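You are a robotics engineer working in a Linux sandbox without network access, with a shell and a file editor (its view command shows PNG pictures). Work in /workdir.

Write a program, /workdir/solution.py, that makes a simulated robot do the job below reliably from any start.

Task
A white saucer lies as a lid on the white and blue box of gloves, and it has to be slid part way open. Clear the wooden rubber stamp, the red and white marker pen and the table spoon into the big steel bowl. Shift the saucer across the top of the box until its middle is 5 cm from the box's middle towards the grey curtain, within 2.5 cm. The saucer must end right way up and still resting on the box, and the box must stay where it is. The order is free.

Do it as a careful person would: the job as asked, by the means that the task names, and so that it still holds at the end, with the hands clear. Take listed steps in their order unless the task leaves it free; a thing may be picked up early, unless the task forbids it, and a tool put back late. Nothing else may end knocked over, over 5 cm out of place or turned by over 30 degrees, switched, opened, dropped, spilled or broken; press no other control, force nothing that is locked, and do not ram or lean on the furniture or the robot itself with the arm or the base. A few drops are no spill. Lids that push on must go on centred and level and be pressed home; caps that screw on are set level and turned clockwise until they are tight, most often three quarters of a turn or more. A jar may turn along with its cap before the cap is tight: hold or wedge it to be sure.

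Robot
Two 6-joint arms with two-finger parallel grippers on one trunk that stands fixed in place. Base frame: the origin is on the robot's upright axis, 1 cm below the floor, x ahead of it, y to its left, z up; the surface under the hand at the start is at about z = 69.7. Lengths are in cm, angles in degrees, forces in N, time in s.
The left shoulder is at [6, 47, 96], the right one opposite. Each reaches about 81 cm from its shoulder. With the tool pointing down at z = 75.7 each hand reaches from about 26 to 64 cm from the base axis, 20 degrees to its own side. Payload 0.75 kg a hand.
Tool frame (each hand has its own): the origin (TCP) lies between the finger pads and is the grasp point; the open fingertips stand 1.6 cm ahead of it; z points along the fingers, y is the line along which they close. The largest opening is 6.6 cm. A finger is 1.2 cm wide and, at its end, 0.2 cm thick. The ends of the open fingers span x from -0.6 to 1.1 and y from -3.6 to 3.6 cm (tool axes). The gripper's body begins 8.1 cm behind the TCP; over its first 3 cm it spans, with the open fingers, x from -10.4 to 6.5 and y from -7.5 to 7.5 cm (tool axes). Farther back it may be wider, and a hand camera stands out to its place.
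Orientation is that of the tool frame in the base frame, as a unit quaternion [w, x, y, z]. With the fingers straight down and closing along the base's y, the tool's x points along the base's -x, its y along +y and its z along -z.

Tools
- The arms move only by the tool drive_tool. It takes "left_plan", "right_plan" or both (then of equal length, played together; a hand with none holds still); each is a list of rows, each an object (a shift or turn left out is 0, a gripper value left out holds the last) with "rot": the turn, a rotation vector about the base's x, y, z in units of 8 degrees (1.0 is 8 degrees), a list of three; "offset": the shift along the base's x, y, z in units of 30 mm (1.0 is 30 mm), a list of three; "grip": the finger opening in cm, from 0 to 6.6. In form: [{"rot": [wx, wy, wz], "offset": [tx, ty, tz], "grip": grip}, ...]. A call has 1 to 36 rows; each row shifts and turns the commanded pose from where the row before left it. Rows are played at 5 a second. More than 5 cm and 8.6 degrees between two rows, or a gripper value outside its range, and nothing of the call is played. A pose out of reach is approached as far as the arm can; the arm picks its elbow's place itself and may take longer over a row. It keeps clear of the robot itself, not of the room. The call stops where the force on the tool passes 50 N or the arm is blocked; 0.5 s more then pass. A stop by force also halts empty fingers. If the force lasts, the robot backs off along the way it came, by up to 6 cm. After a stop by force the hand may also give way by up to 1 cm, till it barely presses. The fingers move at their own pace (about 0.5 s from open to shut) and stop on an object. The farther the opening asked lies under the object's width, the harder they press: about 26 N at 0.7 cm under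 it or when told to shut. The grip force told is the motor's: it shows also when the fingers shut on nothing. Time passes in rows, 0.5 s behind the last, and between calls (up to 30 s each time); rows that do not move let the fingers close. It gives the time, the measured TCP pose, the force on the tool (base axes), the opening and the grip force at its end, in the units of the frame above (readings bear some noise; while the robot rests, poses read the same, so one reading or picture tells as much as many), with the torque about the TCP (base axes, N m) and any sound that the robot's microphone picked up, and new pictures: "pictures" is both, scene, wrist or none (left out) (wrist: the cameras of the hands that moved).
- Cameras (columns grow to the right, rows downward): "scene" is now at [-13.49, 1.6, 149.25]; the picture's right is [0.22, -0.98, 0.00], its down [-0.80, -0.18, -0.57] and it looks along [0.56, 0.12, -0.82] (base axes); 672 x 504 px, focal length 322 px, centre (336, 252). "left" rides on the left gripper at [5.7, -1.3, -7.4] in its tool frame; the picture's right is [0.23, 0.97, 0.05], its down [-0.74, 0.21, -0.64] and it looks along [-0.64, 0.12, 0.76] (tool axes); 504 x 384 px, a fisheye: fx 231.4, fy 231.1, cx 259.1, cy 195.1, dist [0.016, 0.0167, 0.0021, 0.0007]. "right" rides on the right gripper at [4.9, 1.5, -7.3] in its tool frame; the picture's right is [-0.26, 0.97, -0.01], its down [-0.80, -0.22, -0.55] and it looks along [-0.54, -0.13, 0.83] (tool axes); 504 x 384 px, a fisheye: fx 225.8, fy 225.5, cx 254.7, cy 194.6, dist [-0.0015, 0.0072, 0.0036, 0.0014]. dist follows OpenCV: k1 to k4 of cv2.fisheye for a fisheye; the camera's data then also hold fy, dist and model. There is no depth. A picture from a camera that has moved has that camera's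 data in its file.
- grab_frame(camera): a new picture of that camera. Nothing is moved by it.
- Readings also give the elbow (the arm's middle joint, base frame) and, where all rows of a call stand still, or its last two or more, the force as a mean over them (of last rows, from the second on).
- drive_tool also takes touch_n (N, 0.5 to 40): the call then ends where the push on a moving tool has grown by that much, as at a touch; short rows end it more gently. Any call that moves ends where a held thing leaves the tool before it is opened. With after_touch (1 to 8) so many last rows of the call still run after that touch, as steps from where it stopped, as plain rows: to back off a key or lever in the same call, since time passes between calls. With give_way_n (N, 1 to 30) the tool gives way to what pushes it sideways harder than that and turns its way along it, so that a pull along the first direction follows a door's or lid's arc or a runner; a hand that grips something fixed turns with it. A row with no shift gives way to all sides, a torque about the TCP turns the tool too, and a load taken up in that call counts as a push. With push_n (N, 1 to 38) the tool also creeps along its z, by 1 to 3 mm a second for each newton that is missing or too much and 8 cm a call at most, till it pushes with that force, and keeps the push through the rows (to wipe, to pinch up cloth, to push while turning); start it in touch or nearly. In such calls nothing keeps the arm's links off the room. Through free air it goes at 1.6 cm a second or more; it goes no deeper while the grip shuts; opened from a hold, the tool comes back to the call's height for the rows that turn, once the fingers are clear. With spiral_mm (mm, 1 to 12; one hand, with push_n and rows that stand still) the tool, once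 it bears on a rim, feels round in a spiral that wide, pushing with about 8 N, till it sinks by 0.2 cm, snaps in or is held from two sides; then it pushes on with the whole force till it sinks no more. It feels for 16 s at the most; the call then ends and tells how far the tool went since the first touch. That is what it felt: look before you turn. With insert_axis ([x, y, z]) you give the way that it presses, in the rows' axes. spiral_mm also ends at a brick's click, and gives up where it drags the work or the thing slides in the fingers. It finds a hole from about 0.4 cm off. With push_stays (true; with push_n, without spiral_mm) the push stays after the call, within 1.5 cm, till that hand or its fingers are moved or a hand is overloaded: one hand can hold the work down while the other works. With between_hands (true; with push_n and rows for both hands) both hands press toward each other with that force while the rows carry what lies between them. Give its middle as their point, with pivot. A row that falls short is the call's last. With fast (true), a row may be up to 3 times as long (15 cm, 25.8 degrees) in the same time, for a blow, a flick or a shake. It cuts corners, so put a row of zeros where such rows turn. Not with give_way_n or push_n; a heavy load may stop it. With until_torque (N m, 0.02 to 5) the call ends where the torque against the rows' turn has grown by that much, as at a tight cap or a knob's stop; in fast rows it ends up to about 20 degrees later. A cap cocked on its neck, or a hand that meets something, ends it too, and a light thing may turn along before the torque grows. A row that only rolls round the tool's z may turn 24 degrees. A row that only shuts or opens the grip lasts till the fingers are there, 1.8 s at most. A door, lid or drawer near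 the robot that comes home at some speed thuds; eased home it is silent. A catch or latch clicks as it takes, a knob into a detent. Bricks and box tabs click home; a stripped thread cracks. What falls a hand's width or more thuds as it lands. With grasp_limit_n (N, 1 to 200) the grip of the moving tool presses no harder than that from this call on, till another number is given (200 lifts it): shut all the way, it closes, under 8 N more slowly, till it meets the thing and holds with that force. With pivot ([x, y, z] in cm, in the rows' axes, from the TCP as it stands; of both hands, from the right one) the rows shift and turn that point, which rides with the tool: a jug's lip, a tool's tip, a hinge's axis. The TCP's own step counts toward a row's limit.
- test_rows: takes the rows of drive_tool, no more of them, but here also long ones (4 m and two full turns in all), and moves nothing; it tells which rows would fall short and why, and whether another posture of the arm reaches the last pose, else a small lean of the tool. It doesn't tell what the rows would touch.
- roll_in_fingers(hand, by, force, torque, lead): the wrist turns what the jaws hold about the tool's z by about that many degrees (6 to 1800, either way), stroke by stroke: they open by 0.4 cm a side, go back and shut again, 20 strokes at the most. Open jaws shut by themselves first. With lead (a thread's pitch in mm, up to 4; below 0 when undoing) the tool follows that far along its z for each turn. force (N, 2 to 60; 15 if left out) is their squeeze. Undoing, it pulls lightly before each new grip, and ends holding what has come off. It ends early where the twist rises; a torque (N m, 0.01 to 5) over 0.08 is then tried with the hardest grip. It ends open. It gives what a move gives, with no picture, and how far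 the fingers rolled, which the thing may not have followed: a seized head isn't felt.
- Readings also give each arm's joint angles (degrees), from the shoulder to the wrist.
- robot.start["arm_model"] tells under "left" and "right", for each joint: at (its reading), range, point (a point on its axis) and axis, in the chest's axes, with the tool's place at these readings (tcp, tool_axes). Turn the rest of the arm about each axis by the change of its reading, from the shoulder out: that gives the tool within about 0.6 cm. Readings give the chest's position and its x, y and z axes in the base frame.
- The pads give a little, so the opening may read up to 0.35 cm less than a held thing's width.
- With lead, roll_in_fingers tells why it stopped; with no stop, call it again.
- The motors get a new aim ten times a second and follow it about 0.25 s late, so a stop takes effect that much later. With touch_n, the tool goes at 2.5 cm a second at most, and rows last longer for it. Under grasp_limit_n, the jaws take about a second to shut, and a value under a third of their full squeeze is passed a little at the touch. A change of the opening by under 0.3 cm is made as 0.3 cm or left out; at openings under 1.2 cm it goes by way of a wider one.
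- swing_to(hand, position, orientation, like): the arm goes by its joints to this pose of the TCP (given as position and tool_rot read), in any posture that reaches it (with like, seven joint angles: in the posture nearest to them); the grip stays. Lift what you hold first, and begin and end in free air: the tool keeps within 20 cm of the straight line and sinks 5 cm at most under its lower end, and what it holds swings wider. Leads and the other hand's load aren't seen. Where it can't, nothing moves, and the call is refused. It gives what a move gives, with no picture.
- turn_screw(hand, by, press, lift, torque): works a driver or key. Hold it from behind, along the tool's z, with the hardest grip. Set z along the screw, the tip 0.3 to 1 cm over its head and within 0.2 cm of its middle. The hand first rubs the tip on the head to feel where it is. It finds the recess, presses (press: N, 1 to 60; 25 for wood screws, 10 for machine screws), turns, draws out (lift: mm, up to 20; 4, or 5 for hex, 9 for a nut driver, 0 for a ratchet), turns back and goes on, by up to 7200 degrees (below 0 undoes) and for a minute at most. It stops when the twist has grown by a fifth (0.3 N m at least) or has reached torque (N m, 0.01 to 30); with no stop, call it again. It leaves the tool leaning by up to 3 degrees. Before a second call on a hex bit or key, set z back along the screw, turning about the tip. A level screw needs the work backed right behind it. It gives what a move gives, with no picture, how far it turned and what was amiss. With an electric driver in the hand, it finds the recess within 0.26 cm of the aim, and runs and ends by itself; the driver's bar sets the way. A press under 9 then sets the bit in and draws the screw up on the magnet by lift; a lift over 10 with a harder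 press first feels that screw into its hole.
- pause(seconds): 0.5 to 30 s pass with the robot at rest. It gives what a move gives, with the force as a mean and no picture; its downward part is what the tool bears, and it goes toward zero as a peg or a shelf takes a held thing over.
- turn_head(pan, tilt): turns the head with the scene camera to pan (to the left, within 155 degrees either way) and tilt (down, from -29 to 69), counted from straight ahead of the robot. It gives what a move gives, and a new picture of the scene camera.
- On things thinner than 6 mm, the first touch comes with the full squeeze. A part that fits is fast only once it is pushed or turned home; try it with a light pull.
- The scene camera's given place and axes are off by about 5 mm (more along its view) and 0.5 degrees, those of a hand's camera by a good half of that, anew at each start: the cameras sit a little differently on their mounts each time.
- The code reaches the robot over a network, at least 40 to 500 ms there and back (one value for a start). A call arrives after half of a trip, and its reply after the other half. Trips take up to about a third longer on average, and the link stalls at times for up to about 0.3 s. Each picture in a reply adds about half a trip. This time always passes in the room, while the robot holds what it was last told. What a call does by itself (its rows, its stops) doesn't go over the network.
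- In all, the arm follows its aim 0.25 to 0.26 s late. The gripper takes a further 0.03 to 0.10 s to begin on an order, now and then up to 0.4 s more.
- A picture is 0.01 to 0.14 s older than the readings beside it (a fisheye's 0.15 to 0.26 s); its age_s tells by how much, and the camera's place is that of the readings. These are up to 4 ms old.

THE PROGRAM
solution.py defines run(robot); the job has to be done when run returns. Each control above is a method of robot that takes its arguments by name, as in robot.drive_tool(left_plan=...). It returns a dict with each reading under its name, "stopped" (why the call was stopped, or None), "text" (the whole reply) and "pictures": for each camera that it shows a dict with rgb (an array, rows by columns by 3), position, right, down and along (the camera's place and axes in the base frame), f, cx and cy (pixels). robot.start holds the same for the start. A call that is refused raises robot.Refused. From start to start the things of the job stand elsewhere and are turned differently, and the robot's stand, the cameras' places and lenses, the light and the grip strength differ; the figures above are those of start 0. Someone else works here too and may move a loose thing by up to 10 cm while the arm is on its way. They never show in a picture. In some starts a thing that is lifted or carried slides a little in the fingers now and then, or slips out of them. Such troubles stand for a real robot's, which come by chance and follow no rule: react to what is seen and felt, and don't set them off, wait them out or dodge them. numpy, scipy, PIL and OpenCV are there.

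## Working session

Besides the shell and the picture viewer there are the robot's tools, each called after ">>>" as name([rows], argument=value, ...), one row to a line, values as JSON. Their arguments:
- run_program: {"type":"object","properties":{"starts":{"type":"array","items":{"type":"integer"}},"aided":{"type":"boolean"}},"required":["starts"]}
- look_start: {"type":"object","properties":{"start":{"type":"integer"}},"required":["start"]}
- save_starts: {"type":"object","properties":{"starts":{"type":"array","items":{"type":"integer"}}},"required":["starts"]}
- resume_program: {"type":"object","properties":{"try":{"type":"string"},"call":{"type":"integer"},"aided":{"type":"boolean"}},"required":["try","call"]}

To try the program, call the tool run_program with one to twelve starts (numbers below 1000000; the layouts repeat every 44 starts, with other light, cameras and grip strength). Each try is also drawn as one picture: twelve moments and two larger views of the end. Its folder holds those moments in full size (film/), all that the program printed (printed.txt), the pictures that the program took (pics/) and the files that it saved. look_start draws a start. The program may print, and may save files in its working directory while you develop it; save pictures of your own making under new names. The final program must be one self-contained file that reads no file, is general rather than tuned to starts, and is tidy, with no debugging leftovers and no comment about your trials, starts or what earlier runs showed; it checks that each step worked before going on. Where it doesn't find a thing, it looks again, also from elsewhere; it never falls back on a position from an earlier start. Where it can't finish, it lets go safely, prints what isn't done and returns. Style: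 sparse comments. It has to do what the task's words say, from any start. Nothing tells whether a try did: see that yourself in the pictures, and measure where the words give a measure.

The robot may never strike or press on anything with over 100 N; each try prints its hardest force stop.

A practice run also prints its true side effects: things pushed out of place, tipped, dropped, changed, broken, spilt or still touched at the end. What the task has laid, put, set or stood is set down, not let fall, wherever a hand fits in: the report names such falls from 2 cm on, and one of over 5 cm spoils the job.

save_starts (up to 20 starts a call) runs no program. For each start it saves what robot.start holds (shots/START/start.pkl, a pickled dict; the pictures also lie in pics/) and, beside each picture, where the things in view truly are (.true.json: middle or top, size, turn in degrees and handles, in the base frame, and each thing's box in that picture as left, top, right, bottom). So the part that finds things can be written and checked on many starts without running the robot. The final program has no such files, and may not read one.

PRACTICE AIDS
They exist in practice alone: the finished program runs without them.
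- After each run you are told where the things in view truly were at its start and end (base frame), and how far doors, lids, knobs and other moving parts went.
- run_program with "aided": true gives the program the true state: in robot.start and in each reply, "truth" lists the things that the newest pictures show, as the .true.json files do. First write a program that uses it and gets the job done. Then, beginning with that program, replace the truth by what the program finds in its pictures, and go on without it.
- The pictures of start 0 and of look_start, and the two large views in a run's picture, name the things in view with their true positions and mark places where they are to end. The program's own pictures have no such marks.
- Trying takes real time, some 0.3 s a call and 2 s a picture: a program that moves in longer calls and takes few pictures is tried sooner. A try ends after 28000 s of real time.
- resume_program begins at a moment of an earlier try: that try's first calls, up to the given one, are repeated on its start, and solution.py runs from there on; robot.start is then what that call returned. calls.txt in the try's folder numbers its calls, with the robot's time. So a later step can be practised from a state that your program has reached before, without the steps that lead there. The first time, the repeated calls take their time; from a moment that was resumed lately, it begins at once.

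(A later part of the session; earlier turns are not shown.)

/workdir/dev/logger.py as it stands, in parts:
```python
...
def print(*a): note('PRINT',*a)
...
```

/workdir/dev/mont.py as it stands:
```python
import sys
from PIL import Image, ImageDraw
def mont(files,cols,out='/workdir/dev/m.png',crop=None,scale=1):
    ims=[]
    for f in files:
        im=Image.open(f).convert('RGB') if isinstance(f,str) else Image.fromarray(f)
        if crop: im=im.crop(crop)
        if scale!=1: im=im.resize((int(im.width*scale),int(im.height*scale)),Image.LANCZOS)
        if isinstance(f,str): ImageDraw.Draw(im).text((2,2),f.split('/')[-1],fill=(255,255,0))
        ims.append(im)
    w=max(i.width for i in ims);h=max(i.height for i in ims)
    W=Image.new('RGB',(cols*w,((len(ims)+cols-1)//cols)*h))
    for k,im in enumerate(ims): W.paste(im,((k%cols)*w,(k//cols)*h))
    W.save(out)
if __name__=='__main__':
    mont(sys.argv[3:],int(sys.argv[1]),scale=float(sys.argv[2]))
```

```bash
cd /workdir/dev; sed -n 288,335p p3_job.py; cat p2_hand.py
```

```text
        return np.min(rooms + [self.finger_room(poses, opening, skip)], 0)

    def travel(self, hand, goal):
        """Go up, across and down to a pose, no higher than the obstacles demand."""
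        if goal is not PARK[hand.side]:
            self.park(self.left if hand is self.right else self.right)
        here, goal = hand.pose, hand.unwound(goal)
        routes = []
        for z in min(here[2], goal[2]) + np.arange(0, 36, 2.5):
            start, end = (pose + UP * max(z - pose[2], 0) for pose in (here, goal))
            for via in (None, (30, -10), (30, 5), (40, -3)):
                middle = [] if via is None else [np.r_[via, (start[2:] + end[2:]) / 2]]
                routes.append([start, *middle, end, goal])

        def cost(route):
            poses = hand.path(route, 2.0)
            room = self.finger_room(poses, hand.opening)
            if hand.held_width:
                room = np.minimum(room, self.load_room(hand, poses))
            low = lack(poses[:, 2] - self.table, 22 * ramp(np.abs(poses[:, 1]), 15, 30))
            return (self.crowding(hand, poses) + lack(room, 3.5) + 0.02 * low + 0.15).sum()

        hand.follow(*min(routes, key=cost))

    def park(self, *hands):
        for hand in hands or (self.left, self.right):
            if norm(hand.pose - PARK[hand.side]) > 8:
                self.travel(hand, PARK[hand.side])

    def headroom(self, hand, poses):
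        return sum(self.crowding(hand, hand.within_reach(poses + rise * UP)) for rise in (5, 10))

    def approach(self, hand, pose, target):
        """Travel to about a pose, to where there is room to go on to a target."""
        def cost(shifts):
            poses = pose + np.pad(shifts, ((0, 0), (0, 3)))
            onward = sum(self.crowding(hand, hand.within_reach(poses + k * (target - poses))) for k in (0, 0.4))
            return onward + self.headroom(hand, poses) + 0.1 * norm(shifts) ** 2

        shift, _ = optimum(cost, (-5, -5, -2), (5, 5, 2), 400)
        note('approach', shift)
        self.travel(hand, pose + np.r_[shift, 0, 0, 0])

    # ------------------------------------------------------------ picking up

    def grasp_pose(self, thing, choice):
        along, turn, lean_along, lean_across = np.moveaxis(choice, -1, 0)
        how = HANDLING[thing.model]


# ---------------------------------------------------------------- the hands
# A pose is (x, y, z, yaw, lean_x, lean_y): the point between the fingertips, the heading
# of a rod that the fingers would hold, and the way (in degrees) that the wrist leans.

TIP = np.array([0.3, 0.0, 1.6])
WRIST = np.array([0.0, 0.0, -20.0])
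UPPER_ARM, FOREARM = 30.58, 30.0
REACH = 59.1
# Each joint trails its command by PLAY degrees either way, around a middle that lies SAG lower.
PLAY = np.array([0.12, 1.2, 0.45, 0.15, 0.3, 0.15])
SAG = np.array([0, 1.4, 0.35, 0, 0, 0])
OPEN = 6.6
DOWN = np.diag([-1.0, 1.0, -1.0])
UP = np.array([0, 0, 1.0, 0, 0, 0])


class Trouble(Exception):
    """A step did not work out."""


def tool_axes(poses):
    poses = np.asarray(poses, float)
    zero = 0 * poses[..., 3]
    lean = Rotation.from_rotvec(np.stack([-poses[..., 5], poses[..., 4], zero], -1), degrees=True)
    yaw = Rotation.from_rotvec(np.stack([zero, zero, poses[..., 3]], -1), degrees=True)
    return (lean * yaw).as_matrix() @ DOWN


def placed(poses, points):
    """Points of the tool frame in the base frame."""
    return poses[..., None, :3] + (np.atleast_2d(points) - TIP) @ np.swapaxes(tool_axes(poses), -1, -2)


def backed(poses, distance):
    return np.concatenate([poses[..., :3] - distance * tool_axes(poses)[..., 2], poses[..., 3:]], -1)


def finger(opening, side):
    """Points on the edges of one wedge-shaped finger, in the tool frame."""
    points = []
    for up in (0, 0.8, 1.6, 2.6, 4.0, 5.8):
        points += [(x, opening / 2 + y, 1.6 - up) for x in (0.9 + 0.28 * up, 0.3, -0.3 - 0.26 * up)
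                   for y in (0.08 * up, 0.2 + 0.39 * up)]
    points += [(x, opening / 2 + y, z) for x, z in ((3.2, -4.6), (3.2, -6), (-2.2, -6.5)) for y in (0.5, 2.5)]
    return np.array(points) * [1, side, 1]


def euler(order, angles):
    return Rotation.from_euler(order, angles, degrees=True)


class Hand:
    def __init__(self, job, side):
        self.job, self.side = job, side
        start = job.reply
        self.shoulder = np.array(start['chest position']) + start['arm_model'][side]['point'][1]
        self.lead = np.zeros(6)
        self.held_width = None
        self.load = None  # the held thing as balls (x, y, z, radius) in the tool frame
        self.mount_errors = []

    def reading(self, name):
        return self.job.reply[f'{self.side}_{name}']

    @property
    def opening(self):
        return self.reading('opening')

    @property
    def push(self):
        return self.reading('contact_force')[2]

    @property
    def axes(self):
        return Rotation.from_quat(np.roll(self.reading('tool_rot'), -1)).as_matrix()

    @property
    def tip(self):
        return self.reading('position') + self.axes @ TIP

    @property
    def pose(self):
        up = -self.axes[:, 2]
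        lean = np.degrees(np.arccos(min(up[2], 1))) * up[:2] / (norm(up[:2]) + 1e-9)
        level = DOWN @ tool_axes(np.r_[0, 0, 0, 0, lean]).T @ self.axes
        return self.unwound(np.r_[self.tip, bearing(-level[:, 0]), lean])

    def roll(self, poses):
        return wrap(poses[..., 3] - bearing((poses[..., :2] - self.shoulder[:2]).T))

    def unwound(self, poses):
        """The same poses with the yaw in the range that the wrist can turn through."""
        poses = np.array(poses, float)
        poses[..., 3] = bearing((poses[..., :2] - self.shoulder[:2]).T) + self.roll(poses)
        return poses

    def stretch(self, poses):
        return norm(placed(poses, WRIST)[..., 0, :] - self.shoulder)

    def within_reach(self, poses, reach=REACH):
        """The same poses, leaning towards the shoulder as far as the arm's length demands."""
        poses = np.array(poses, float)
        home = self.shoulder[:2] - poses[..., :2]
        home /= norm(home)[..., None]
        for _ in range(12):
            poses[..., 4:] += 2.5 * home * np.clip(self.stretch(poses) - reach, 0, 2)[..., None]
        return poses

    def joints(self, poses):
        out = placed(poses, WRIST)[..., 0, :] - self.shoulder
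        bend = np.arccos(np.clip((norm(out) ** 2 - UPPER_ARM ** 2 - FOREARM ** 2) / (2 * UPPER_ARM * FOREARM), -1, 1))
        lift = np.arccos(out[..., 2] / norm(out)) - np.arctan2(np.sin(bend), UPPER_ARM / FOREARM + np.cos(bend))
        swing, lift, bend = bearing(out.T), np.degrees(lift), np.degrees(bend)
        wrist = euler('ZY', np.stack([swing, lift + bend], -1)).inv() * Rotation.from_matrix(tool_axes(poses))
        return np.concatenate([np.stack([swing, lift, bend], -1), wrist.as_euler('ZYZ', degrees=True)], -1)

    def links(self, joints):
        """The elbow, the wrist and the tool's turn for rows of joint angles."""
        forearm = euler('ZY', np.c_[joints[:, 0], joints[:, 1] + joints[:, 2]])
        elbow = self.shoulder + euler('ZY', joints[:, :2]).apply([0, 0, UPPER_ARM])
        return elbow, elbow + forearm.apply([0, 0, FOREARM]), forearm * euler('ZYZ', joints[:, 3:])

    def path(self, goals, pace):
        poses = [self.pose]
        for goal in self.unwound(goals):
            change = goal - poses[-1]
            steps = max(1, norm(change[:3]) / pace, (abs(change[3]) + norm(change[4:])) / 6)
            poses += list(np.linspace(poses[-1], goal, int(np.ceil(steps)) + 1)[1:])
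        return np.r_[poses[:1], self.within_reach(poses[1:])]

    def rows(self, aims):
        while True:
            _, wrist, turn = self.links(aims - SAG)
            shifts = np.diff(wrist - turn.apply(WRIST), axis=0)
            turns = (turn[1:] * turn[:-1].inv()).as_rotvec(degrees=True)
            wide = np.flatnonzero((norm(shifts) > 4.5) | (norm(turns) > 8))
            if not len(wide):
                return [{'offset': (s / 3).tolist(), 'rot': (t / 8).tolist()} for s, t in zip(shifts, turns)]
            aims = np.insert(aims, wide + 1, (aims[wide] + aims[wide + 1]) / 2, 0)

    def aims(self, goals, pace):
        """Joint commands for a path, which take up each joint's play as it reverses."""
        joints = self.joints(self.path(goals, pace))
        aims = [joints[0] + self.lead]
        for here, there in zip(joints, joints[1:]):
            last, self.lead = self.lead, np.clip(self.lead + 8 / pace * (there - here), -PLAY, PLAY)
            if np.abs(self.lead - last).max() > 1.5:
                aims.append(here + self.lead)
            aims.append(there + self.lead)
        return np.array(aims)

    def drive(self, rows):
        for first in range(0, len(rows), 36):
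            self.job.reply = self.job.robot.drive_tool(**{f'{self.side}_plan': rows[first:first + 36]})
            stopped = self.job.reply['stopped']
            if stopped:
                self.lead = np.zeros(6)
            self.check_hold(stopped)
            if stopped:
                raise Trouble('the arm was stopped')

    def follow(self, *goals, pace=2.5):
        self.drive(self.rows(self.aims(goals, pace)))
        note('moved', self.pose - self.unwound(goals[-1]))
        if norm(self.tip - goals[-1][:3]) > 4 or (self.tip[2] - goals[-1][2] > 0.8 and self.push > 18):
            self.relax(self.joints(self.within_reach(goals[-1:]))[0] + self.lead)
            raise Trouble('something is in the way')

    def nudge(self, shift, pace=2.5):
        self.follow(self.pose + np.r_[shift, 0, 0, 0], pace=pace)

    def relax(self, aim):
        """Take a press off: bring the command back to where the hand has got."""
        self.lead = np.zeros(6)
        self.drive(self.rows(np.r_[[aim], self.joints(self.pose[None])]))

    def settle(self, goal, within=0.15):
        for _ in range(4):
            self.follow(goal, pace=1.2)
            if norm((goal[:3] - self.tip) * [1, 1, 0.4]) < within:
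                break

    def lower(self, end):
        """Step down towards the end; tell whether something came to bear the hand."""
        aims, pushes, stalls = self.aims([end], 0.35), [max(self.push, 5)], 0
        for step in zip(aims, aims[1:]):
            height = self.tip[2]
            self.drive(self.rows(np.array(step)))
            stalls = stalls + 1 if height - self.tip[2] < 0.12 else 0
            note('step', height - self.tip[2], self.push)
            if stalls == 3 or (stalls and self.push > np.median(pushes) + 6):
                break
            pushes.append(self.push)
        if stalls:
            self.relax(step[1])
        return stalls > 0

    def grip(self, opening):
        self.drive([{'grip': float(np.clip(opening, 0, OPEN))}, {}])

    def check_hold(self, stopped):
        if self.held_width and self.opening < 0.5 * self.held_width:
            if stopped or self.opening < 0.04:
                self.held_width = None
                raise Trouble('it slipped out of the fingers')
            # A flat handle has rolled onto its edge; allow for either way.
            self.held_width = self.opening
            rolled = [euler('X', angle).apply(self.load[:, :3] - TIP / 2) + TIP / 2 for angle in (-90, 90)]
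            self.load = np.c_[np.concatenate(rolled), np.tile(self.load[:, 3], 2)]

    def view(self):
        picture = self.job.robot.grab_frame(camera=self.side)['pictures'][self.side]
        if self.opening > OPEN - 0.2 and len(self.mount_errors) < 5:
            self.check_mount(picture)
        error = np.median(self.mount_errors, axis=0) if self.mount_errors else np.zeros(3)
        view = View(picture, -self.axes @ error)
        for side in (-1, 1):
            view.hide(self.reading('position') + finger(self.opening - 0.2, side) @ self.axes.T)
        if self.held_width:
            skin = self.load[:, None, :3] + (self.load[:, 3, None, None] + 0.3) * np.r_[np.eye(3), -np.eye(3)]
            view.hide(self.reading('position') + skin.reshape(-1, 3) @ self.axes.T)
        view.shown = cv2.erode(view.shown, np.ones((7, 7)))
        return view

    def check_mount(self, picture):
        """Measure how far the fingertips appear from where the camera's data put them."""
        into = DOWN @ self.axes.T
        local = dict(picture, position=into @ (picture['position'] - self.tip),
                     **{axis: into @ picture[axis] for axis in ('right', 'down', 'along')})
        tips = best_of(View(local).scan('fingertips', np.zeros(2), 0.7, 0.03, [(z, 1, 0) for z in span(0.8, 0.08)]))
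        if tips.score > 0.7:
            self.mount_errors.append(DOWN @ np.r_[tips.xy, tips.z])
```

```bash
cd /workdir/dev; cat p1_vision.py; cat logger.py; cat ev.py tl.py
```

```text
"""Clear the stamp, marker and spoon into the steel bowl, then slide the saucer part way open."""
from dataclasses import dataclass, replace

import cv2
import numpy as np
from scipy.spatial.transform import Rotation

# Nominal sizes in cm; their common scale and the table's height are measured at run time.
FLOOR, TABLE_H = 1.0, 67.6
BOX = np.array([20.5, 11.6, 6.3])
SAUCER_R, SAUCER_H = 6.2, 1.65
BOWL_R = np.array([5.2, 7.0, 9.0, 10.7, 12.45])
BOWL_H = np.array([0.4, 1.7, 4.0, 7.0, 11.8])
TUB_FOOT_R, TUB_R, TUB_H = 9.5, 12.3, 23.0
KNOB_R, KNOB_H = 1.45, 5.95

EDGE_BINS = 12
UNSEEN = np.float32(0.4)
CLOTH, SOLID, RED, WOOD, WHITE, METAL = range(EDGE_BINS, EDGE_BINS + 6)


def heading(deg):
    return np.array([np.cos(np.radians(deg)), np.sin(np.radians(deg))])


def bearing(v):
    return np.degrees(np.arctan2(v[1], v[0]))


def turned(xy, deg):
    c, s = heading(deg)
    return np.asarray(xy, float) @ np.array([[c, s], [-s, c]])


def wrap(deg, period=360):
    return (deg + period / 2) % period - period / 2


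def norm(v):
    return np.linalg.norm(v, axis=-1)


def ramp(v, low, high):
    return np.clip((v - low) / (high - low), 0, 1)


def span(reach, step):
    n = int(round(reach / step))
    return np.arange(-n, n + 1) * step


# ---------------------------------------------------------------- how the things look
# A model is a table of rows (x, y, z, weight, cue); the cue is a colour class or,
# below EDGE_BINS, the direction of an edge's normal.

def patch(xy, z, cue, weight):
    xy = np.asarray(xy, float)
    one = np.ones(len(xy))
    return np.c_[xy, z * one, weight / len(xy) * one, cue * one]


def outline(xy, z, weight):
    along = np.gradient(np.asarray(xy, float), axis=0)
    return patch(xy, z, (bearing(along.T) + 90) % 180 / 180 * EDGE_BINS % EDGE_BINS, weight)


def oval(rx, n, x=0.0, ry=None, arc=(0, 360)):
    a = arc[0] + (np.arange(n) + 0.5) / n * (arc[1] - arc[0])
    return heading(a).T * [rx, ry or rx] + [x, 0]


def line(a, b, n):
    return np.linspace(a, b, n)


def mirrored(xy):
    return np.r_[xy, xy * [1, -1]]


def frame(a, b, n):
    return np.r_[mirrored(line((-a, b), (a, b), n)), line((a, -b), (a, b), n), line((-a, -b), (-a, b), n)]


def sides(xy, z, weight):
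    return np.r_[outline(xy, z, weight / 2), outline(xy * [1, -1], z, weight / 2)]


def box_model():
    """As seen from the robot, with the near end face in view."""
    a, b, h = BOX / [2, 2, 1]
    side, near, far = line((-a, b), (a, b), 14), line((-a, 1 - b), (-a, b - 1), 8), line((a, -b), (a, b), 8)
    return np.r_[sides(side, h, 0.25), outline(near, h, 0.15), outline(near, 0, 0.1), outline(far, h, 0.1),
                 patch(frame(a - 0.6, b - 0.6, 7), h, SOLID, 0.1), patch(near + [0.8, 0], h, WHITE, 0.05),
                 patch(near, 1.2, SOLID, 0.08), patch(near - [0.8, 0], 0, CLOTH, 0.07),
                 patch(np.r_[mirrored(side + [0, 1]), far + [1, 0]], h, CLOTH, 0.1)]


def marker_model():
    z = 0.85
    cap, body = line((2.3, 0.4), (6, 0.4), 5), line((-5.1, 0.35), (1.3, 0.35), 6)
    return np.r_[patch(mirrored(cap), z, RED, 0.3), patch([(-6.05, -0.25), (-6.05, 0.25)], z, RED, 0.15),
                 patch(mirrored(body), z, WHITE, 0.15), patch(mirrored(cap + [0, 0.85]), z, RED, -0.2),
                 sides(cap + [0, 0.45], z, 0.14), sides(body + [0, 0.45], z, 0.1),
                 sides(line((-6.2, 0.7), (-5.8, 0.7), 2), z, 0.06),
                 np.concatenate([outline([(x, -0.3), (x, 0.3)], z, 0.025) for x in (-6.45, -5.6, 1.8, 6.45)])]


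def spoon_model():
    x = np.linspace(-8.3, 2.5, 13)
    half = np.interp(x, [-8.3, -5, 0], [0.55, 0.43, 0.27])
    z = np.interp(x, [-9, -5, -1, 2.5], [0.1, 0.45, 1.1, 1.6])
    return np.r_[sides(np.c_[x, half], z, 0.35), outline(oval(2.87, 16, 6.05, 1.8, (-160, 160)), 1.05, 0.27),
                 outline(oval(0.5, 3, -8.5, arc=(110, 250)), z[0], 0.05),
                 patch(np.c_[x, 0 * x], z, METAL, 0.17), patch(oval(2.0, 10, 6.05, 1.1), 1.05, METAL, 0.18),
                 patch(oval(3.7, 10, 6.05, 2.6, (-130, 130)), 1.05, METAL, -0.15),
                 patch(np.r_[mirrored(np.c_[x, half + 0.8][::2]), [(-9.9, 0)]], 0.7, METAL, -0.15)]


def stamp_model():
    return np.r_[outline(oval(KNOB_R, 16), KNOB_H, 0.25), patch(oval(KNOB_R - 0.4, 8), KNOB_H, WOOD, 0.35),
                 patch(oval(KNOB_R + 0.6, 10), KNOB_H, WOOD, -0.25),
                 sides(line((-2.5, 1.4), (2.5, 1.4), 6), 1.8, 0.15),
                 outline(line((2.85, -1), (2.85, 1), 3), 1.8, 0.05), outline(line((-2.85, -1), (-2.85, 1), 3), 1.8, 0.05),
                 patch(frame(2.4, 1.0, 3), 1.8, WOOD, 0.35), patch(frame(3.7, 2.2, 4), 1.5, WOOD, -0.25)]


def fallen_stamp_model():
    z, knob = 1.45, 2.25
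    block = frame(0.45, 2.4, 4) - [2.6, 0]
    beside = mirrored(np.array([(-0.7, 2.3), (-2.6, 3.7), (-4.7, 1), (-4.7, 2.5), (0, 1.8)]))
    return np.r_[outline(oval(KNOB_R, 10, knob, arc=(-130, 130)), z, 0.2),
                 outline(line((-3.6, -2.5), (-3.6, 2.5), 5), z, 0.1), sides(line((-3.3, 2.9), (-2.1, 2.9), 2), z, 0.08),
                 patch(oval(KNOB_R - 0.4, 8, knob), z, WOOD, 0.25), patch(block, z, WOOD, 0.3),
                 patch(line((-1.5, 0), (0.5, 0), 3), z, WOOD, 0.12),
                 patch(np.r_[oval(KNOB_R + 0.6, 8, knob, arc=(-120, 120)), beside], z, WOOD, -0.5)]


def tub_model():
    wall = [patch(oval(TUB_FOOT_R - 1 + (TUB_R - TUB_FOOT_R) * k, 14), TUB_H * k, SOLID, 0.12) for k in (0.05, 0.3, 0.6)]
    return np.r_[outline(oval(TUB_FOOT_R, 20, arc=(70, 250)), 0.3, 0.3), outline(oval(TUB_R, 30), TUB_H, 0.2),
                 np.concatenate(wall), patch(oval(TUB_FOOT_R + 1.2, 12, arc=(90, 220)), 0, CLOTH, 0.14)]


MODELS = {
    'fingertips': np.r_[sides(line((-0.5, 3.3), (0.1, 3.3), 6), 0, 0.5), sides(line((-0.55, 3.45), (-0.25, 4.3), 6), 0, 0.5)],
    'box': box_model(), 'marker': marker_model(), 'spoon': spoon_model(), 'tub': tub_model(),
    'stamp': stamp_model(), 'fallen stamp': fallen_stamp_model(),
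    'saucer': np.r_[outline(oval(SAUCER_R, 48), SAUCER_H, 0.7), patch(oval(SAUCER_R - 0.7, 24), SAUCER_H, WHITE, 0.3)],
    'bowl': np.r_[outline(oval(BOWL_R[-1], 60), BOWL_H[-1], 0.6), patch(oval(BOWL_R[-1] - 1, 30), BOWL_H[-1], SOLID, 0.25),
                  patch(oval(BOWL_R[-1] + 1, 30), BOWL_H[-1], CLOTH, 0.15), outline(oval(BOWL_R[0], 20), BOWL_H[0], 0.1)],
    'bowl floor': outline(oval(BOWL_R[0], 40), BOWL_H[0], 1.0),
}


@dataclass
class Sighting:
    model: str
    xy: np.ndarray
    z: float  # of the surface that it rests on
    yaw: float = 0.0
    score: float = 0.0
    match: float = 0.0  # the score's share of what the part in view could reach

    def points(self, local):
        return np.c_[self.xy + turned(local[:, :2], self.yaw), self.z + local[:, 2]]


def greenness(rgb):
    r, g, b = np.log(rgb + 2).transpose(2, 0, 1)
    return (g - 0.7 * r - 0.3 * b) * ramp(g - b, -0.1, 0.0) * ramp(g - r, 0.0, 0.08)


class View:
    """One picture, in which models are looked for on level planes."""

    def __init__(self, picture, shift=0.0):
        self.lens = picture
        self.position = np.asarray(picture['position'], float) + shift
        self.axes = np.array([picture['right'], picture['down'], picture['along']], float).T
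        self.rgb = cv2.GaussianBlur(np.asarray(picture['rgb'], np.float32), (0, 0), 0.6)
        self.shown = np.ones(self.rgb.shape[:2], np.float32)
        darkest, brightest = self.rgb.min(2), self.rgb.max(2)
        pale = self.rgb[(darkest > 0.7 * brightest) & (darkest > 90) & (brightest < 250)]
        if len(pale) > 200:
            self.rgb /= np.median(pale / pale.mean(1, keepdims=True), axis=0)
        green = greenness(self.rgb)[brightest > 20]
        self.cloth_green = np.median(green[green > 0.12]) if (green > 0.12).sum() > 500 else 0.35

    def project(self, points):
        lens = self.lens
        c = (np.asarray(points) - self.position) @ self.axes
        if 'dist' in lens:
            r = norm(c[..., :2]) + 1e-9
            angle = np.arctan2(r, c[..., 2])
            gain = angle * np.polyval([*lens['dist'][::-1], 1], angle ** 2) / r
        else:
            gain = 1 / np.maximum(c[..., 2], 1e-3)
        pixels = c[..., :2] * gain[..., None] * [lens['f'], lens.get('fy', lens['f'])]
        return (pixels + [lens['cx'], lens['cy']]).astype(np.float32)

    def hide(self, points):
        hull = cv2.convexHull(np.round(self.project(points)).astype(np.int32))
        cv2.fillConvexPoly(self.shown, hull, 0)

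    def cues(self, low, size, z, cell, slack):
        """Edge and colour maps of a level plane, indexed [cue, x, y]."""
        x, y = np.meshgrid(*(low[i] + cell * np.arange(size[i]) for i in (0, 1)), indexing='ij')
        pixels = self.project(np.stack([x, y, np.full_like(x, z)], -1))
        rgb = cv2.remap(self.rgb, pixels, None, cv2.INTER_LINEAR, borderMode=cv2.BORDER_REPLICATE)
        shown = cv2.remap(self.shown, pixels, None, cv2.INTER_NEAREST)

        r, g, b = np.log(rgb + 6).transpose(2, 0, 1)
        cloth = ramp(greenness(rgb) / self.cloth_green, 0.3, 0.65)
        red = ramp(r - g, 0.25, 0.5) * ramp(r - g - 1.8 * (g - b), 0, 0.2)
        wood = ramp(r - b, 0.22, 0.4) * ramp(g - b, 0.03, 0.15) * ramp(r - g, -0.02, 0.06) * (1 - red)
        plain = (1 - cloth) * (1 - red) * (1 - wood)
        light = rgb.min(2)
        light = light / max(np.percentile(light, 97), 100)
        colours = [cloth, 1 - cloth, red, wood, plain * ramp(light, 0.45, 0.7), plain * ramp(-light, -0.75, -0.5)]

        pixel = (self.position[2] - z) / self.lens['f'] / cell
        sigma = max(0.7, 0.5 * pixel)
        smooth = cv2.GaussianBlur(np.sqrt(rgb + 10), (0, 0), sigma) * 100 * max(1.0, pixel)
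        dy, dx = (cv2.Sobel(smooth, -1, i, 1 - i, scale=1 / 8) for i in (1, 0))
        best = np.hypot(dx, dy).argmax(2)[..., None]
        dx, dy = (np.take_along_axis(d, best, 2)[..., 0] for d in (dx, dy))
        edge = (cv2.Canny(dy.astype(np.int16), dx.astype(np.int16), 8, 22, L2gradient=True) > 0) & (shown > 0)
        normal = np.degrees(np.arctan2(dy, dx))
        edges = []
        for k in range(EDGE_BINS):
            fits = edge & (np.abs(wrap(normal - k * 180 / EDGE_BINS, 180)) < 18)
            far = cv2.distanceTransform((~fits).astype(np.uint8), cv2.DIST_L2, 5)
            edges.append(np.exp(-0.5 * (np.minimum(far, 100) * cell / slack) ** 2))
        colours = [cv2.GaussianBlur(c, (0, 0), 0.5 * slack / cell) for c in colours]
        return np.where(shown > 0, edges + colours, UNSEEN).astype(np.float32)

    def scan(self, name, centre, reach, step, trials, allowed=None):
        """The best place of a model near centre for each trial (z, scale, yaw)."""
        model, eye = MODELS[name], self.position
        shifts = [span(r, step) for r in np.broadcast_to(reach, 2)]
        level = np.mean([z + scale * model[:, 2].mean() for z, scale, _ in trials])

        def spots(z, scale, yaw):
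            xy = centre + turned(model[:, :2] * scale, yaw)
            zoom = (eye[2] - level) / (eye[2] - z - model[:, 2:3] * scale)
            return [eye[i] + (xy[:, i:i + 1] + shifts[i] - eye[i]) * zoom for i in (0, 1)]

        places = [spots(*trial) for trial in trials]
        cell = min(step, 0.25)
        low = np.min([[p.min() for p in place] for place in places], 0) - 1
        high = np.max([[p.max() for p in place] for place in places], 0) + 1
        slack = max(step, 1.2 * (eye[2] - level) / self.lens['f'], 0.15)
        cues = self.cues(low, np.ceil((high - low) / cell).astype(int), level, cell, slack)
        grid = centre + np.stack(np.meshgrid(*shifts, indexing='ij'), -1)
        barred = 10.0 * ~allowed(grid) if allowed else 0
        found = []
        for (z, _, yaw), place in zip(trials, places):
            cue = np.where(model[:, 4] < EDGE_BINS, np.round(model[:, 4] + yaw / 180 * EDGE_BINS) % EDGE_BINS, model[:, 4])
            rows, cols = (np.round((place[i] - low[i]) / cell).astype(int) for i in (0, 1))
            values = cues[cue.astype(int)[:, None, None], rows[:, :, None], cols[:, None, :]]
            score = np.tensordot(model[:, 3].astype(np.float32), values, 1) - barred
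            i, j = np.unravel_index(score.argmax(), score.shape)
            weights = model[:, 3] * (values[:, i, j] != UNSEEN)
            match = weights @ values[:, i, j] / max(weights.clip(0).sum(), 0.5 * model[:, 3].clip(0).sum())
            found.append(Sighting(name, grid[i, j], z, yaw, score[i, j], match if score[i, j] > -5 else 0))
        return found

    def find(self, guess, scale, reach, turn=0, allowed=None, stretch=0):
        """Look for a model within reach (cm) and turn (degrees) of a guess: coarsely, then finely."""
        stages = (reach, 0.4, span(turn, 5), [0]), (0.8, 0.07, span(min(turn, 5), 1), span(stretch, 0.025))
        for reach, step, turns, growths in stages:
            trials = [(guess.z, scale * (1 + g), guess.yaw + t) for t in turns for g in growths]
            guess = best_of(self.scan(guess.model, guess.xy, reach, step, trials, allowed))
        return guess


def best_of(sightings):
    return max(sightings, key=lambda s: s.score)


import pickle
_LOG=[]
def _fmt(a):
    if isinstance(a,Sighting): return f'<{a.model} {a.xy[0]:.1f},{a.xy[1]:.1f} z{a.z:.1f} y{a.yaw:.0f} s{a.score:.2f} m{a.match:.2f}>'
    if isinstance(a,(float,np.floating)): return f'{a:.2f}'
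    return str(a)
def note(*a):
    _LOG.append(('note',{},tuple(_fmt(x) for x in a)))
    n=sum(1 for l in _LOG if l[0] not in('note','start'))
    open('notes.txt','a').write(f'{n} '+' '.join(_fmt(x) for x in a)+'\n')
_print=print
def print(*a): note('PRINT',*a)
class Logged:
    def __init__(self, robot):
        self._r=robot; self.start=robot.start; self.Refused=robot.Refused; _LOG.append(('start',{},robot.start))
    def __getattr__(self,n):
        f=getattr(self._r,n)
        def g(**k):
            r=f(**k); _LOG.append((n,k,r))
            for l in r['text'].split('\n'):
                if 'sound' in l or 'heard' in l: note('SOUND',l)
            if r['stopped'] and 'as much as was asked' not in r['stopped']: note('STOP',r['stopped'])
            return r
        return g
_run=run
def run(robot):
    np.set_printoptions(precision=2,suppress=True,linewidth=200)
    L=Logged(robot)
    try: _run(L)
    finally: pickle.dump(_LOG,open('log.pkl','wb'))
# compact event log: moves of things that are not in a hand, and key notes
import pickle,sys,glob,re,numpy as np
from tl import NM
def events(path,keep):
    L=pickle.load(open(path+'/log.pkl','rb'));n=0;last={};out=[];rd=L[0][2]
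    for name,k,r in L:
        if name=='note':
            if r[0] in keep: out.append(f"{n} "+re.sub(r'\[ ','[',re.sub(' +',' ',' '.join(r)))[:keep[r[0]]])
            continue
        if name!='start': n+=1
        if 'left_position' in r: rd=r
        for t in r.get('truth',[]):
            if t['name'] in NM and 'centre' in t:
                nm=NM[t['name']];v=np.r_[t['centre'],t['tilt']/10*(nm!='marker')]
                held=nm in('stamp','marker','spoon') and any(rd[s+'_finger_force']>5 and rd[s+'_opening']>.1 and np.linalg.norm(v[:3]-rd[s+'_position'])<6.5 for s in('left','right'))
                if nm in last and np.abs(v-last[nm]).max()>0.6:
                    if not held and not (nm=='saucer' and any('way' in o for o in out) and t['tilt']<2): out.append(f"{n} *{nm} {np.round(v[:3]-last[nm][:3],1).tolist()} t{t['tilt']}".replace(', ',','))
                    last[nm]=v
                if held or nm not in last: last[nm]=v
                if name=='start' and nm=='box': out.append(f"TRUE {t['size'][0]/20.5:.2f} {t['foot_top_z'][0]}")
    print('==',path.split('/')[-1],' | '.join(out))
K={'down':9,'grip':10,'PRINT':80,'STOP':100,'SOUND':90,'way':30,'relay':19,'plan':50}
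for a in sys.argv[1:]:
    for p in sorted(glob.glob('/workdir/runs/'+a),key=lambda p:int(p.split('start')[-1])): events(p,K)
import pickle,sys,numpy as np
NM={'box of nitrile gloves':'box','marker pen':'marker','spoon':'spoon','rubber stamp':'stamp','saucer':'saucer','steel mixing bowl':'bowl'}
def timeline(path,lo=0,hi=10**9,moves=False,skip=('update','search','moved')):
    L=pickle.load(open(path+'/log.pkl','rb'));n=0;last={}
    for name,k,r in L:
        if name=='note':
            if lo<=n<=hi and r[0] not in skip: print(n,' '.join(r)[:200])
            continue
        if name!='start': n+=1
        if moves and name=='drive_tool' and lo<=n<=hi:
            s='left' if 'left_plan' in k else 'right';rows=k[s+'_plan']
            d=3*np.sum([x.get('offset',[0,0,0]) for x in rows],0)
            print(n,'  mv',s[0],len(rows),np.round(d,1),'->',r[s+'_position'],'F',r[s+'_contact_force'],'o',r[s+'_opening'],'T' if r['stopped'] else '')
        for t in r.get('truth',[]):
            if t['name'] in NM and 'centre' in t:
                v=np.r_[t['centre'],t['yaw']/10,t['tilt']/10];nm=NM[t['name']]
                if nm not in last or np.abs(v-last[nm]).max()>0.35:
                    if lo<=n<=hi: print(n,'      TRUE',nm,t['centre'],'yaw',t['yaw'],'tilt',t['tilt'],t['foot_top_z'])
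                    last[nm]=v
if __name__=='__main__':
    a=sys.argv
    import glob
    timeline(glob.glob('/workdir/runs/'+a[1])[0],int(a[2]) if len(a)>2 else 0,int(a[3]) if len(a)>3 else 10**9,len(a)>4,('update','search') if len(a)>4 else ('update','search','moved'))
```

```bash
cd /workdir/dev; python3 tl.py '013_start12' 115 150 m | cut -c1-170 | head -90; echo; python3 tl.py '013_start16' 168 189 m | cut -c1-170 | head -70
```

```text
115   mv r 2 [0 0 0] -> [28.94, -5.49, 75.97] F [6.1, 11.5, -9.1] o 6.6 
116   mv r 23 [ -2.4 -37.3  32.9] -> [27.12, -42.11, 110.05] F [2.3, 1.6, -8.4] o 6.6 
116 moved [-0.15 -0.1   0.44 -0.23 -1.15 -0.46]
117 plan marker l [  4.1 -19.1   1.1  -1. ] 2.52
117 approach [ 0.02 -0.01  0.01]
118   mv l 26 [  2.9 -48.7 -27.9] -> [29.6, -6.05, 81.95] F [-12.0, 29.5, -0.4] o 6.53 
118 moved [ 0.46 -0.15 -0.84  0.1   0.79 -1.42]
119 far <marker 26.7,-2.7 z68.2 y-57 s0.96 m0.96>
120   mv l 10 [-0.5 -0.3 -9. ] -> [28.8, -6.31, 73.36] F [1.0, 0.1, 4.6] o 6.53 
120       TRUE marker [24.3, -7.1, 68.7] yaw -80.0 tilt 57 [67.4, 70.0]
120 moved [-0.27  0.22 -0.09 -0.49  0.05 -0.36]
121 near <marker 26.0,-3.9 z68.2 y-60 s0.82 m0.95> [28.64 -6.01 71.77]
122   mv l 2 [-0.6 -2.   1. ] -> [28.23, -7.95, 73.8] F [-0.9, 1.4, 2.3] o 6.53 
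122 moved [ 0.11 -0.22  0.33  0.51 -0.8   1.98]
123 near <marker 23.4,-6.4 z68.2 y-75 s0.51 m0.61> [28.11 -7.71 72.19]
124   mv l 4 [-3.8 -2.5 -0.7] -> [25.72, -9.44, 73.34] F [-8.3, 25.5, 5.9] o 6.53 
124 moved [ 1.28  1.21 -0.13  5.62 -1.16  3.03]
125   mv l 2 [-1.4 -1.3  0.5] -> [25.68, -9.61, 73.38] F [-1.4, 5.6, 4.0] o 6.53 
125 moved [ 1.25  1.03 -0.09  5.36 -1.31  3.42]
126   mv l 2 [-1.3 -1.1  0.3] -> [25.68, -9.64, 73.39] F [-1.4, 3.6, 3.4] o 6.53 
126 moved [ 1.25  1.   -0.08  5.2  -1.31  3.43]
127   mv l 2 [-1.3 -0.9  0.5] -> [25.68, -9.64, 73.39] F [-1.5, 2.9, 4.0] o 6.53 
127 moved [ 1.25  1.   -0.08  5.2  -1.31  3.43]
128 near <marker 23.8,-7.8 z68.2 y-78 s0.94 m0.95> [25.63 -9.42 71.78]
129   mv l 2 [0 0 0] -> [25.68, -9.63, 73.39] F [-4.2, 14.7, 4.3] o 2.84 
130   mv l 3 [-1.2 -1.8 -2. ] -> [25.68, -9.63, 73.38] F [-5.4, 14.6, 3.6] o 2.84 
130 moved [ 0.98  2.45  0.61  8.2  -1.24  3.39]
131   mv l 3 [-1.1 -2.3 -0.6] -> [25.68, -9.63, 73.38] F [-5.0, 14.3, 3.3] o 2.84 
131 moved [ 0.98  2.45  0.61  8.2  -1.24  3.39]
132   mv l 3 [-1.1 -2.3 -0.6] -> [25.68, -9.63, 73.38] F [-4.5, 14.2, 3.3] o 2.84 
132 moved [ 0.98  2.45  0.61  8.2  -1.24  3.39]
133   mv l 3 [-1.1 -2.3 -0.6] -> [25.68, -9.63, 73.38] F [-5.0, 14.2, 4.0] o 2.84 
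133 moved [ 0.98  2.45  0.61  8.2  -1.24  3.39]
134   mv l 3 [-1.  -2.3 -1.6] -> [25.68, -9.63, 73.38] F [-4.2, 14.8, 3.5] o 2.84 
134 moved [ 0.97  2.43  1.67  8.2  -1.24  3.39]
135   mv l 3 [-1.1 -2.3 -1.6] -> [25.68, -9.63, 73.38] F [-5.2, 15.2, 4.0] o 2.84 
135 moved [ 0.97  2.43  1.67  8.2  -1.24  3.39]
136   mv l 3 [-1.1 -2.3 -1.6] -> [25.68, -9.63, 73.38] F [-4.4, 13.8, 4.7] o 2.84 
136 moved [ 0.97  2.43  1.67  8.2  -1.24  3.39]
137   mv l 3 [-1.1 -2.3 -1.6] -> [25.68, -9.63, 73.38] F [-4.5, 15.5, 3.9] o 2.84 
137 moved [ 0.97  2.43  1.67  8.2  -1.24  3.39]
138   mv l 1 [-0.  -0.1 -0.3] -> [25.68, -9.63, 73.38] F [-4.5, 14.6, 4.6] o 2.84 
138 step 0.00 4.60
139   mv l 1 [-0.1 -0.1 -0.3] -> [25.68, -9.72, 73.22] F [-10.2, 30.1, 4.1] o 2.84 
139 step 0.16 4.10
140   mv l 1 [-0.1 -0.1 -0.3] -> [25.68, -9.72, 73.22] F [-10.2, 30.0, 5.3] o 2.84 
140 step 0.00 5.30
141   mv l 1 [-0.1 -0.1 -0.3] -> [25.68, -9.72, 73.22] F [-9.9, 31.1, 4.1] o 2.84 
141 step 0.00 4.10
142   mv l 1 [-0.1 -0.1 -0.3] -> [25.68, -9.72, 73.22] F [-9.3, 30.1, 4.4] o 2.84 
142 step 0.00 4.40
143   mv l 1 [0.5 0.  2.9] -> [25.81, -9.28, 74.29] F [9.6, -27.4, -5.3] o 2.84 
143 down 4.48 [1.04 2.78 4.48] [ 24.69 -11.8   68.2  -78.    -0.78  -1.28]
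143 PRINT marker: the fingers met something on the way down
144   mv l 9 [-0.2  0.5 14.1] -> [25.88, -9.3, 87.65] F [-1.0, 1.5, -7.9] o 2.84 
144 moved [ 0.1  -0.11  0.23  0.   -1.1   3.09]
145   mv l 2 [0 0 0] -> [25.89, -9.36, 88.07] F [11.6, -35.9, 1.4] o 6.53 
146   mv l 25 [ 0.9 51.8 20.3] -> [27.12, 42.06, 110.59] F [1.3, -2.8, -8.5] o 6.53 
146 moved [-0.11  0.05  0.98  0.23 -2.41  0.34]
147 plan marker l [ 0.2 54.9 -4.1 15.7] 9.89
147 approach [-0.03 -0.09  0.22]
148   mv l 26 [  1.5 -49.  -28.5] -> [28.47, -6.52, 81.99] F [-14.7, 28.1, 0.5] o 6.53 
148 moved [ 0.4  -0.07 -0.86 -0.23 -0.19 -1.86]
149 far <marker 24.1,-8.2 z68.2 y-79 s0.93 m0.93>
150   mv l 7 [-2.8 -1.4 -8. ] -> [25.79, -7.92, 74.62] F [3.5, -5.6, 3.6] o 6.53 
150 moved [ 0.07  0.08  0.16 -0.18  0.09 -0.04]

168   mv l 33 [-18.8  30.2  22.4] -> [27.04, 42.16, 110.35] F [1.5, -1.4, -7.6] o 6.59 
168 moved [-0.22  0.15  0.74 -0.23 -1.26  0.35]
169 plan spoon l [  -3.9 -175.     8.1    1.7] 1.07
169 approach [ 0.02 -0.01  0.01]
170   mv l 23 [ 15.1 -42.7 -21.8] -> [42.01, -0.05, 88.35] F [-17.5, 21.6, -1.3] o 6.59 
170 moved [ 0.39  0.04 -0.94 -0.17  0.84  1.05]
171 far <spoon 40.9,-8.2 z74.8 y-99 s0.61 m0.89>
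172   mv l 8 [-0.3 -3.4 -8.2] -> [41.41, -3.43, 80.18] F [-17.3, 23.0, 2.8] o 6.59 
172 moved [-0.08 -0.12  0.1   0.38 -0.67  0.48]
173 near <spoon 41.0,-7.9 z74.8 y-99 s0.61 m0.83> [41.4  -3.97 78.64]
174   mv l 2 [0 0 0] -> [41.45, -3.43, 80.18] F [-14.8, 20.8, 2.6] o 2.18 
175   mv l 1 [ 0.1  0.6 -0.8] -> [41.5, -3.18, 79.57] F [-5.2, 5.0, 3.0] o 2.18 
175 moved [-0.08 -0.11  0.18  0.22  0.14  0.26]
176   mv l 2 [ 0.  -0.2 -1.4] -> [41.64, -3.35, 78.46] F [0.3, 0.3, 4.1] o 2.18 
176 moved [ 0.06 -0.13  0.16 -0.2  -0.37  0.71]
177   mv l 1 [-0.1  0.2 -0.1] -> [41.5, -3.0, 77.99] F [-17.3, 24.9, 2.3] o 2.18 
177 moved [-0.1   0.25 -0.32  0.3   0.38 -0.74]
178   mv l 2 [ 0.3 -0.7  2.4] -> [41.55, -3.2, 78.15] F [21.3, -28.4, -5.8] o 2.18 
178 moved [-0.04  0.03 -0.15 -0.11 -0.16  0.28]
179   mv l 1 [-0.1  0.3 -2.1] -> [41.68, -3.4, 78.39] F [-10.2, 14.7, 4.2] o 2.18 
179 step -0.24 4.20
180   mv l 1 [ 0.  -0.1 -0.3] -> [41.68, -3.4, 78.02] F [-17.6, 23.6, 4.2] o 2.18 
180 step 0.37 4.20
181   mv l 1 [ 0.  -0.1 -0.3] -> [41.72, -3.47, 77.95] F [-6.5, 9.2, 3.8] o 2.18 
181 step 0.07 3.80
182   mv l 1 [-0.  -0.1 -0.3] -> [41.71, -3.42, 77.42] F [-12.6, 17.4, 4.1] o 2.18 
182 step 0.53 4.10
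183   mv l 1 [ 0.  -0.1 -0.3] -> [41.69, -3.41, 76.98] F [-16.6, 23.0, 4.5] o 2.18 
183 step 0.44 4.50
184   mv l 1 [ 0.  -0.1 -0.3] -> [41.73, -3.53, 76.71] F [-16.6, 25.3, 4.2] o 2.18 
184 step 0.27 4.20
185   mv l 1 [ 0.  -0.1 -0.3] -> [41.81, -3.58, 76.67] F [-18.1, 27.0, 6.4] o 2.18 
185 step 0.04 6.40
186   mv l 1 [ 0.  -0.1 -0.3] -> [41.92, -3.64, 76.59] F [11.8, -12.3, 13.9] o 2.3 
186 step 0.08 13.90
187   mv l 1 [ 0.5 -0.   1.8] -> [42.19, -4.04, 77.64] F [0.9, -1.5, 2.6] o 2.18 
187 down 1.23 [ 0.62 -0.58  1.23] [  41.57   -4.03   74.88 -279.     -0.46    8.23]
187 PRINT spoon: the fingers met something on the way down
188   mv l 7 [-0.2  0.5 11.2] -> [41.98, -3.4, 86.77] F [20.1, -27.3, -0.9] o 2.18 
188 moved [-0.17  0.58 -1.11  0.22 -1.4   2.15]
189   mv l 2 [0 0 0] -> [41.94, -3.34, 86.77] F [11.7, -15.8, -3.5] o 6.59 
```

```bash
cd /workdir/dev; cat > tx.py <<'E'
import pickle,sys,glob
L=pickle.load(open(glob.glob('/workdir/runs/'+sys.argv[1])[0]+'/log.pkl','rb'));n=0
for name,k,r in L:
    if name in('note','start'): continue
    n+=1
    if str(n) in sys.argv[2:]: print(n,name,'\n'.join(l for l in r['text'].split('\n') if not l.startswith(('right_','chest','head','truth')))[:900])
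E
python3 tx.py '013_start12' 124 125 130 139; grep -l "short" /workdir/runs/01*/calls.txt | head; python3 - <<'E'
import pickle,glob,collections,re
c=collections.Counter()
for p in sorted(glob.glob('/workdir/runs/01[0-3]*/log.pkl')):
    L=pickle.load(open(p,'rb'));n=0
    for name,k,r in L:
        if name in('note','start'): continue
        n+=1
        for l in r['text'].split('\n'):
            if not re.match(r'(left_|right_|chest|head|clock|truth)',l): c[(p.split('/')[-2],re.sub(r'[\d.]+','#',l)[:150])]+=1
d=collections.defaultdict(list)
for (p,l),v in c.items(): d[l].append((p,v))
for l,v in d.items(): print(l,len(v),v[:6] if len(v)<12 else '')
E
```

```text
124 drive_tool clock: 214.6
left_position: [25.72, -9.44, 73.34]
left_tool_rot: [0.022, 0.569, 0.822, -0.003]
left_contact_force: [-8.3, 25.5, 5.9]
left_torque: [0.39, 0.25, 0.03]
left_opening: 6.53
left_finger_force: 0.1
left_joint angles: [71.1, 68.6, 0.0, 36.9, -1.3, 72.2, 2.1]
left_elbow: [15.71, 18.5, 101.39]
left hand out of reach, approached as far as the arm can: row 3 (row 3: the arm would meet the robot's body; short by 0.6 cm and 2.0 degrees)
left joints allow a turn about the tool's z of: [20.0, -160.0]
125 drive_tool clock: 215.4
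left_position: [25.68, -9.61, 73.38]
left_tool_rot: [0.025, 0.571, 0.821, -0.005]
left_contact_force: [-1.4, 5.6, 4.0]
left_torque: [0.4, 0.1, 0.06]
left_opening: 6.53
left_finger_force: 0.1
left_joint angles: [71.2, 68.7, 0.0, 36.9, -1.3, 71.8, 1.9]
left_elbow: [15.71, 18.5, 101.39]
left hand out of reach, approached as far as the arm can: row 1 (row 1: the arm would meet the robot's body; short by 0.8 cm and 3.0 degrees)
left joints allow a turn about the tool's z of: [0.0, -140.0]
130 drive_tool clock: 219.1
left_position: [25.68, -9.63, 73.38]
left_tool_rot: [0.025, 0.572, 0.82, -0.005]
left_contact_force: [-5.4, 14.6, 3.6]
left_torque: [-0.06, 0.1, 0.07]
left_opening: 2.84
left_finger_force: 0.0
left_joint angles: [71.2, 68.7, 0.0, 36.9, -1.3, 71.8, 1.7]
left_elbow: [15.71, 18.5, 101.39]
left hand out of reach, approached as far as the arm can: row 1 (row 1: the arm would meet the robot's body; short by 1.7 cm and 3.0 degrees)
left joints allow a turn about the tool's z of: [0.0, -140.0]
139 drive_tool clock: 226.1
left_position: [25.68, -9.72, 73.22]
left_tool_rot: [0.026, 0.572, 0.82, -0.005]
left_contact_force: [-10.2, 30.1, 4.1]
left_torque: [-0.45, -0.01, 0.06]
left_opening: 2.84
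left_finger_force: 0.1
left_joint angles: [71.3, 69.0, 0.0, 36.4, -1.3, 71.8, 1.7]
left_elbow: [15.7, 18.5, 101.2]
left joints allow a turn about the tool's z of: [0.0, -140.0]
left joints allow a turn about the tool's z of: [#, -#] 22 
right joints allow a turn about the tool's z of: [#, -#] 22 
stopped in row # (right hand): the force on the tool changed by as much as was asked; the commanded pose now lies on the row's line, as far along as t 18 
taken 22 
stopped in row # (left hand): the force on the tool changed by as much as was asked; the commanded pose now lies on the row's line, as far along as th 18 
left hand out of reach, approached as far as the arm can: row # (row #: joint # at its end (# is at the shoulder); short by # cm and # degrees) 4 [('010_start6', 1), ('012_start12', 18), ('012_start19', 1), ('013_start12', 2)]
heard: thud 1 [('011_start10', 1)]
stops so far: #, the hardest at # N 2 [('011_start11', 84), ('012_start16', 79)]
stopped in row # (left hand): the force on the tool passed its limit at # N (the readings are from after the stop); the commanded pose is now the meas 2 [('011_start11', 1), ('012_start16', 3)]
stopped in row # (left hand): the held thing left the tool; the commanded pose is now the measured one 1 [('012_start12', 2)]
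left joints allow a turn about the tool's z of: [#, #] 3 [('012_start12', 12), ('012_start19', 1), ('013_start12', 3)]
left hand out of reach, approached as far as the arm can: row # (row #: the arm is stretched; short by # cm and # degrees) 1 [('012_start15', 1)]
left hand out of reach, approached as far as the arm can: row # (row #: the arm would meet the robot's body; short by # cm and # degrees) 1 [('013_start12', 16)]
```

```bash
cd /workdir/dev; python3 - <<'E'
import pickle,glob,collections,re,numpy as np
E=[]
for p in sorted(glob.glob('/workdir/runs/01[0-3]*/log.pkl')):
    L=pickle.load(open(p,'rb'));n=0;shown=0
    for name,k,r in L:
        if name=='start' and '013_start12' in p: print([(j) for j in r['arm_model']['left']['range']])
        if name in('note','start'): continue
        n+=1
        if 'left_elbow' in r:
            for s in('left','right'): E.append(np.r_[r[s+'_elbow'],r[s+'_joint angles']])
        for l in r['text'].split('\n'):
            if 'at its end' in l and shown<3: shown+=1;print(p.split('/')[-2],n,l[50:],r['left_joint angles'],r['left_position'])
E=np.array(E);E[:,1]=abs(E[:,1])
m=E[E[:,1]<24]
for x in range(14,20):
    q=m[(m[:,0]>=x)&(m[:,0]<x+1)]
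    if len(q): print(x,len(q),q[:,1].min(),q[:,2].min(),q[:,2].max(),q[:,3].max())
E
```

```text
010_start6 105 rm can: row 8 (row 8: joint 2 at its end (1 is at the shoulder); short by 0.4 cm and 0.0 degrees) [61.7, 70.5, 0.0, 37.2, -4.1, 69.8, -19.2] [35.46, -4.97, 71.38]
012_start12 120 rm can: row 3 (row 3: joint 2 at its end (1 is at the shoulder); short by 0.4 cm and 0.0 degrees) [66.8, 70.6, 0.0, 37.6, 0.1, 73.5, 10.8] [28.88, -6.45, 70.95]
012_start12 122 rm can: row 5 (row 5: joint 2 at its end (1 is at the shoulder); short by 0.4 cm and 0.0 degrees) [66.9, 70.7, 0.0, 39.9, -0.3, 71.4, 11.1] [28.72, -5.97, 69.75]
012_start12 141 rm can: row 2 (row 2: joint 2 at its end (1 is at the shoulder); short by 0.4 cm and 0.0 degrees) [66.9, 71.0, 0.0, 38.4, 0.3, 74.0, 9.7] [28.42, -5.91, 70.27]
012_start19 128 rm can: row 12 (row 12: joint 2 at its end (1 is at the shoulder); short by 0.4 cm and 0.0 degrees) [66.6, 70.5, 0.0, 42.1, -1.2, 65.3, 12.9] [29.66, -6.75, 68.99]
[[-175.0, 175.0], [-104.0, 70.0], [0.0, 0.0], [2.0, 178.0], [-175.0, 175.0], [-105.0, 126.0], [-175.0, 175.0]]
013_start12 238 rm can: row 1 (row 1: joint 2 at its end (1 is at the shoulder); short by 0.5 cm and 0.0 degrees) [67.8, 70.3, 0.0, 38.8, 2.3, 69.4, 94.0] [27.62, -7.99, 70.66]
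013_start12 242 rm can: row 1 (row 1: joint 2 at its end (1 is at the shoulder); short by 0.5 cm and 0.0 degrees) [67.9, 70.7, 0.0, 40.7, 2.3, 67.1, 94.0] [27.4, -7.74, 69.42]
14 7 18.9 103.89 113.0 72.2
15 96 18.39 100.18 113.71 72.2
16 105 18.39 100.1 113.21 70.8
17 253 18.89 100.09 112.7 68.7
18 294 19.19 100.39 112.1 66.7
19 94 20.1 102.3 111.18 64.1
```

```bash
cd /workdir/dev; python3 tl.py '013_start16' 0 215 | grep -E "TRUE (saucer|spoon|box)|near <spoon|table|down" | cut -c1-170; python3 pic.py '013_start16' 3 1 173 195 218; cat pic.py | head -12
```

```text
0       TRUE spoon [41.6, -6.9, 75.5] yaw -94.0 tilt 3 [74.4, 76.5]
0       TRUE saucer [50.6, -7.5, 75.6] yaw -3.0 tilt 0 [74.7, 76.4]
0       TRUE box [50.6, -7.5, 71.6] yaw -3.0 tilt 0 [68.5, 74.7]
13 table right [32.29 -5.03 -2.  ] 1.95 0.32
111 down 0.12 [ 0.29 -0.    0.12] [ 58.35 -10.55  75.12  84.   -10.46 -10.55]
146 down 0.13 [ 0.01 -0.23  0.13] [ 30.92  -2.55  68.59 -88.    -0.65  -4.9 ]
173 near <spoon 41.0,-7.9 z74.8 y-99 s0.61 m0.83> [41.4  -3.97 78.64]
187 down 1.23 [ 0.62 -0.58  1.23] [  41.57   -4.03   74.88 -279.     -0.46    8.23]
187 PRINT spoon: the fingers met something on the way down
195 near <spoon 41.0,-8.0 z74.8 y-98 s0.61 m0.87> [41.47 -3.51 78.64]
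210       TRUE spoon [41.9, -7.0, 75.5] yaw -95.0 tilt 14 [74.2, 76.8]
210 down 1.14 [ 0.74 -0.68  1.14] [  41.58   -4.08   74.88 -278.     -0.39    8.47]
210 PRINT spoon: the fingers met something on the way down
# pic.py run cols scale call...
import sys,glob,pickle
from mont import mont
run,cols,sc,*ns=sys.argv[1:];L=pickle.load(open(glob.glob('/workdir/runs/'+run)[0]+'/log.pkl','rb'));n=0;ims=[]
for name,k,r in L:
    if name=='note':continue
    if name!='start':n+=1
    if str(n) in ns: ims+=[p['rgb'] for p in r['pictures'].values()]
mont(ims,int(cols),scale=float(sc))
```

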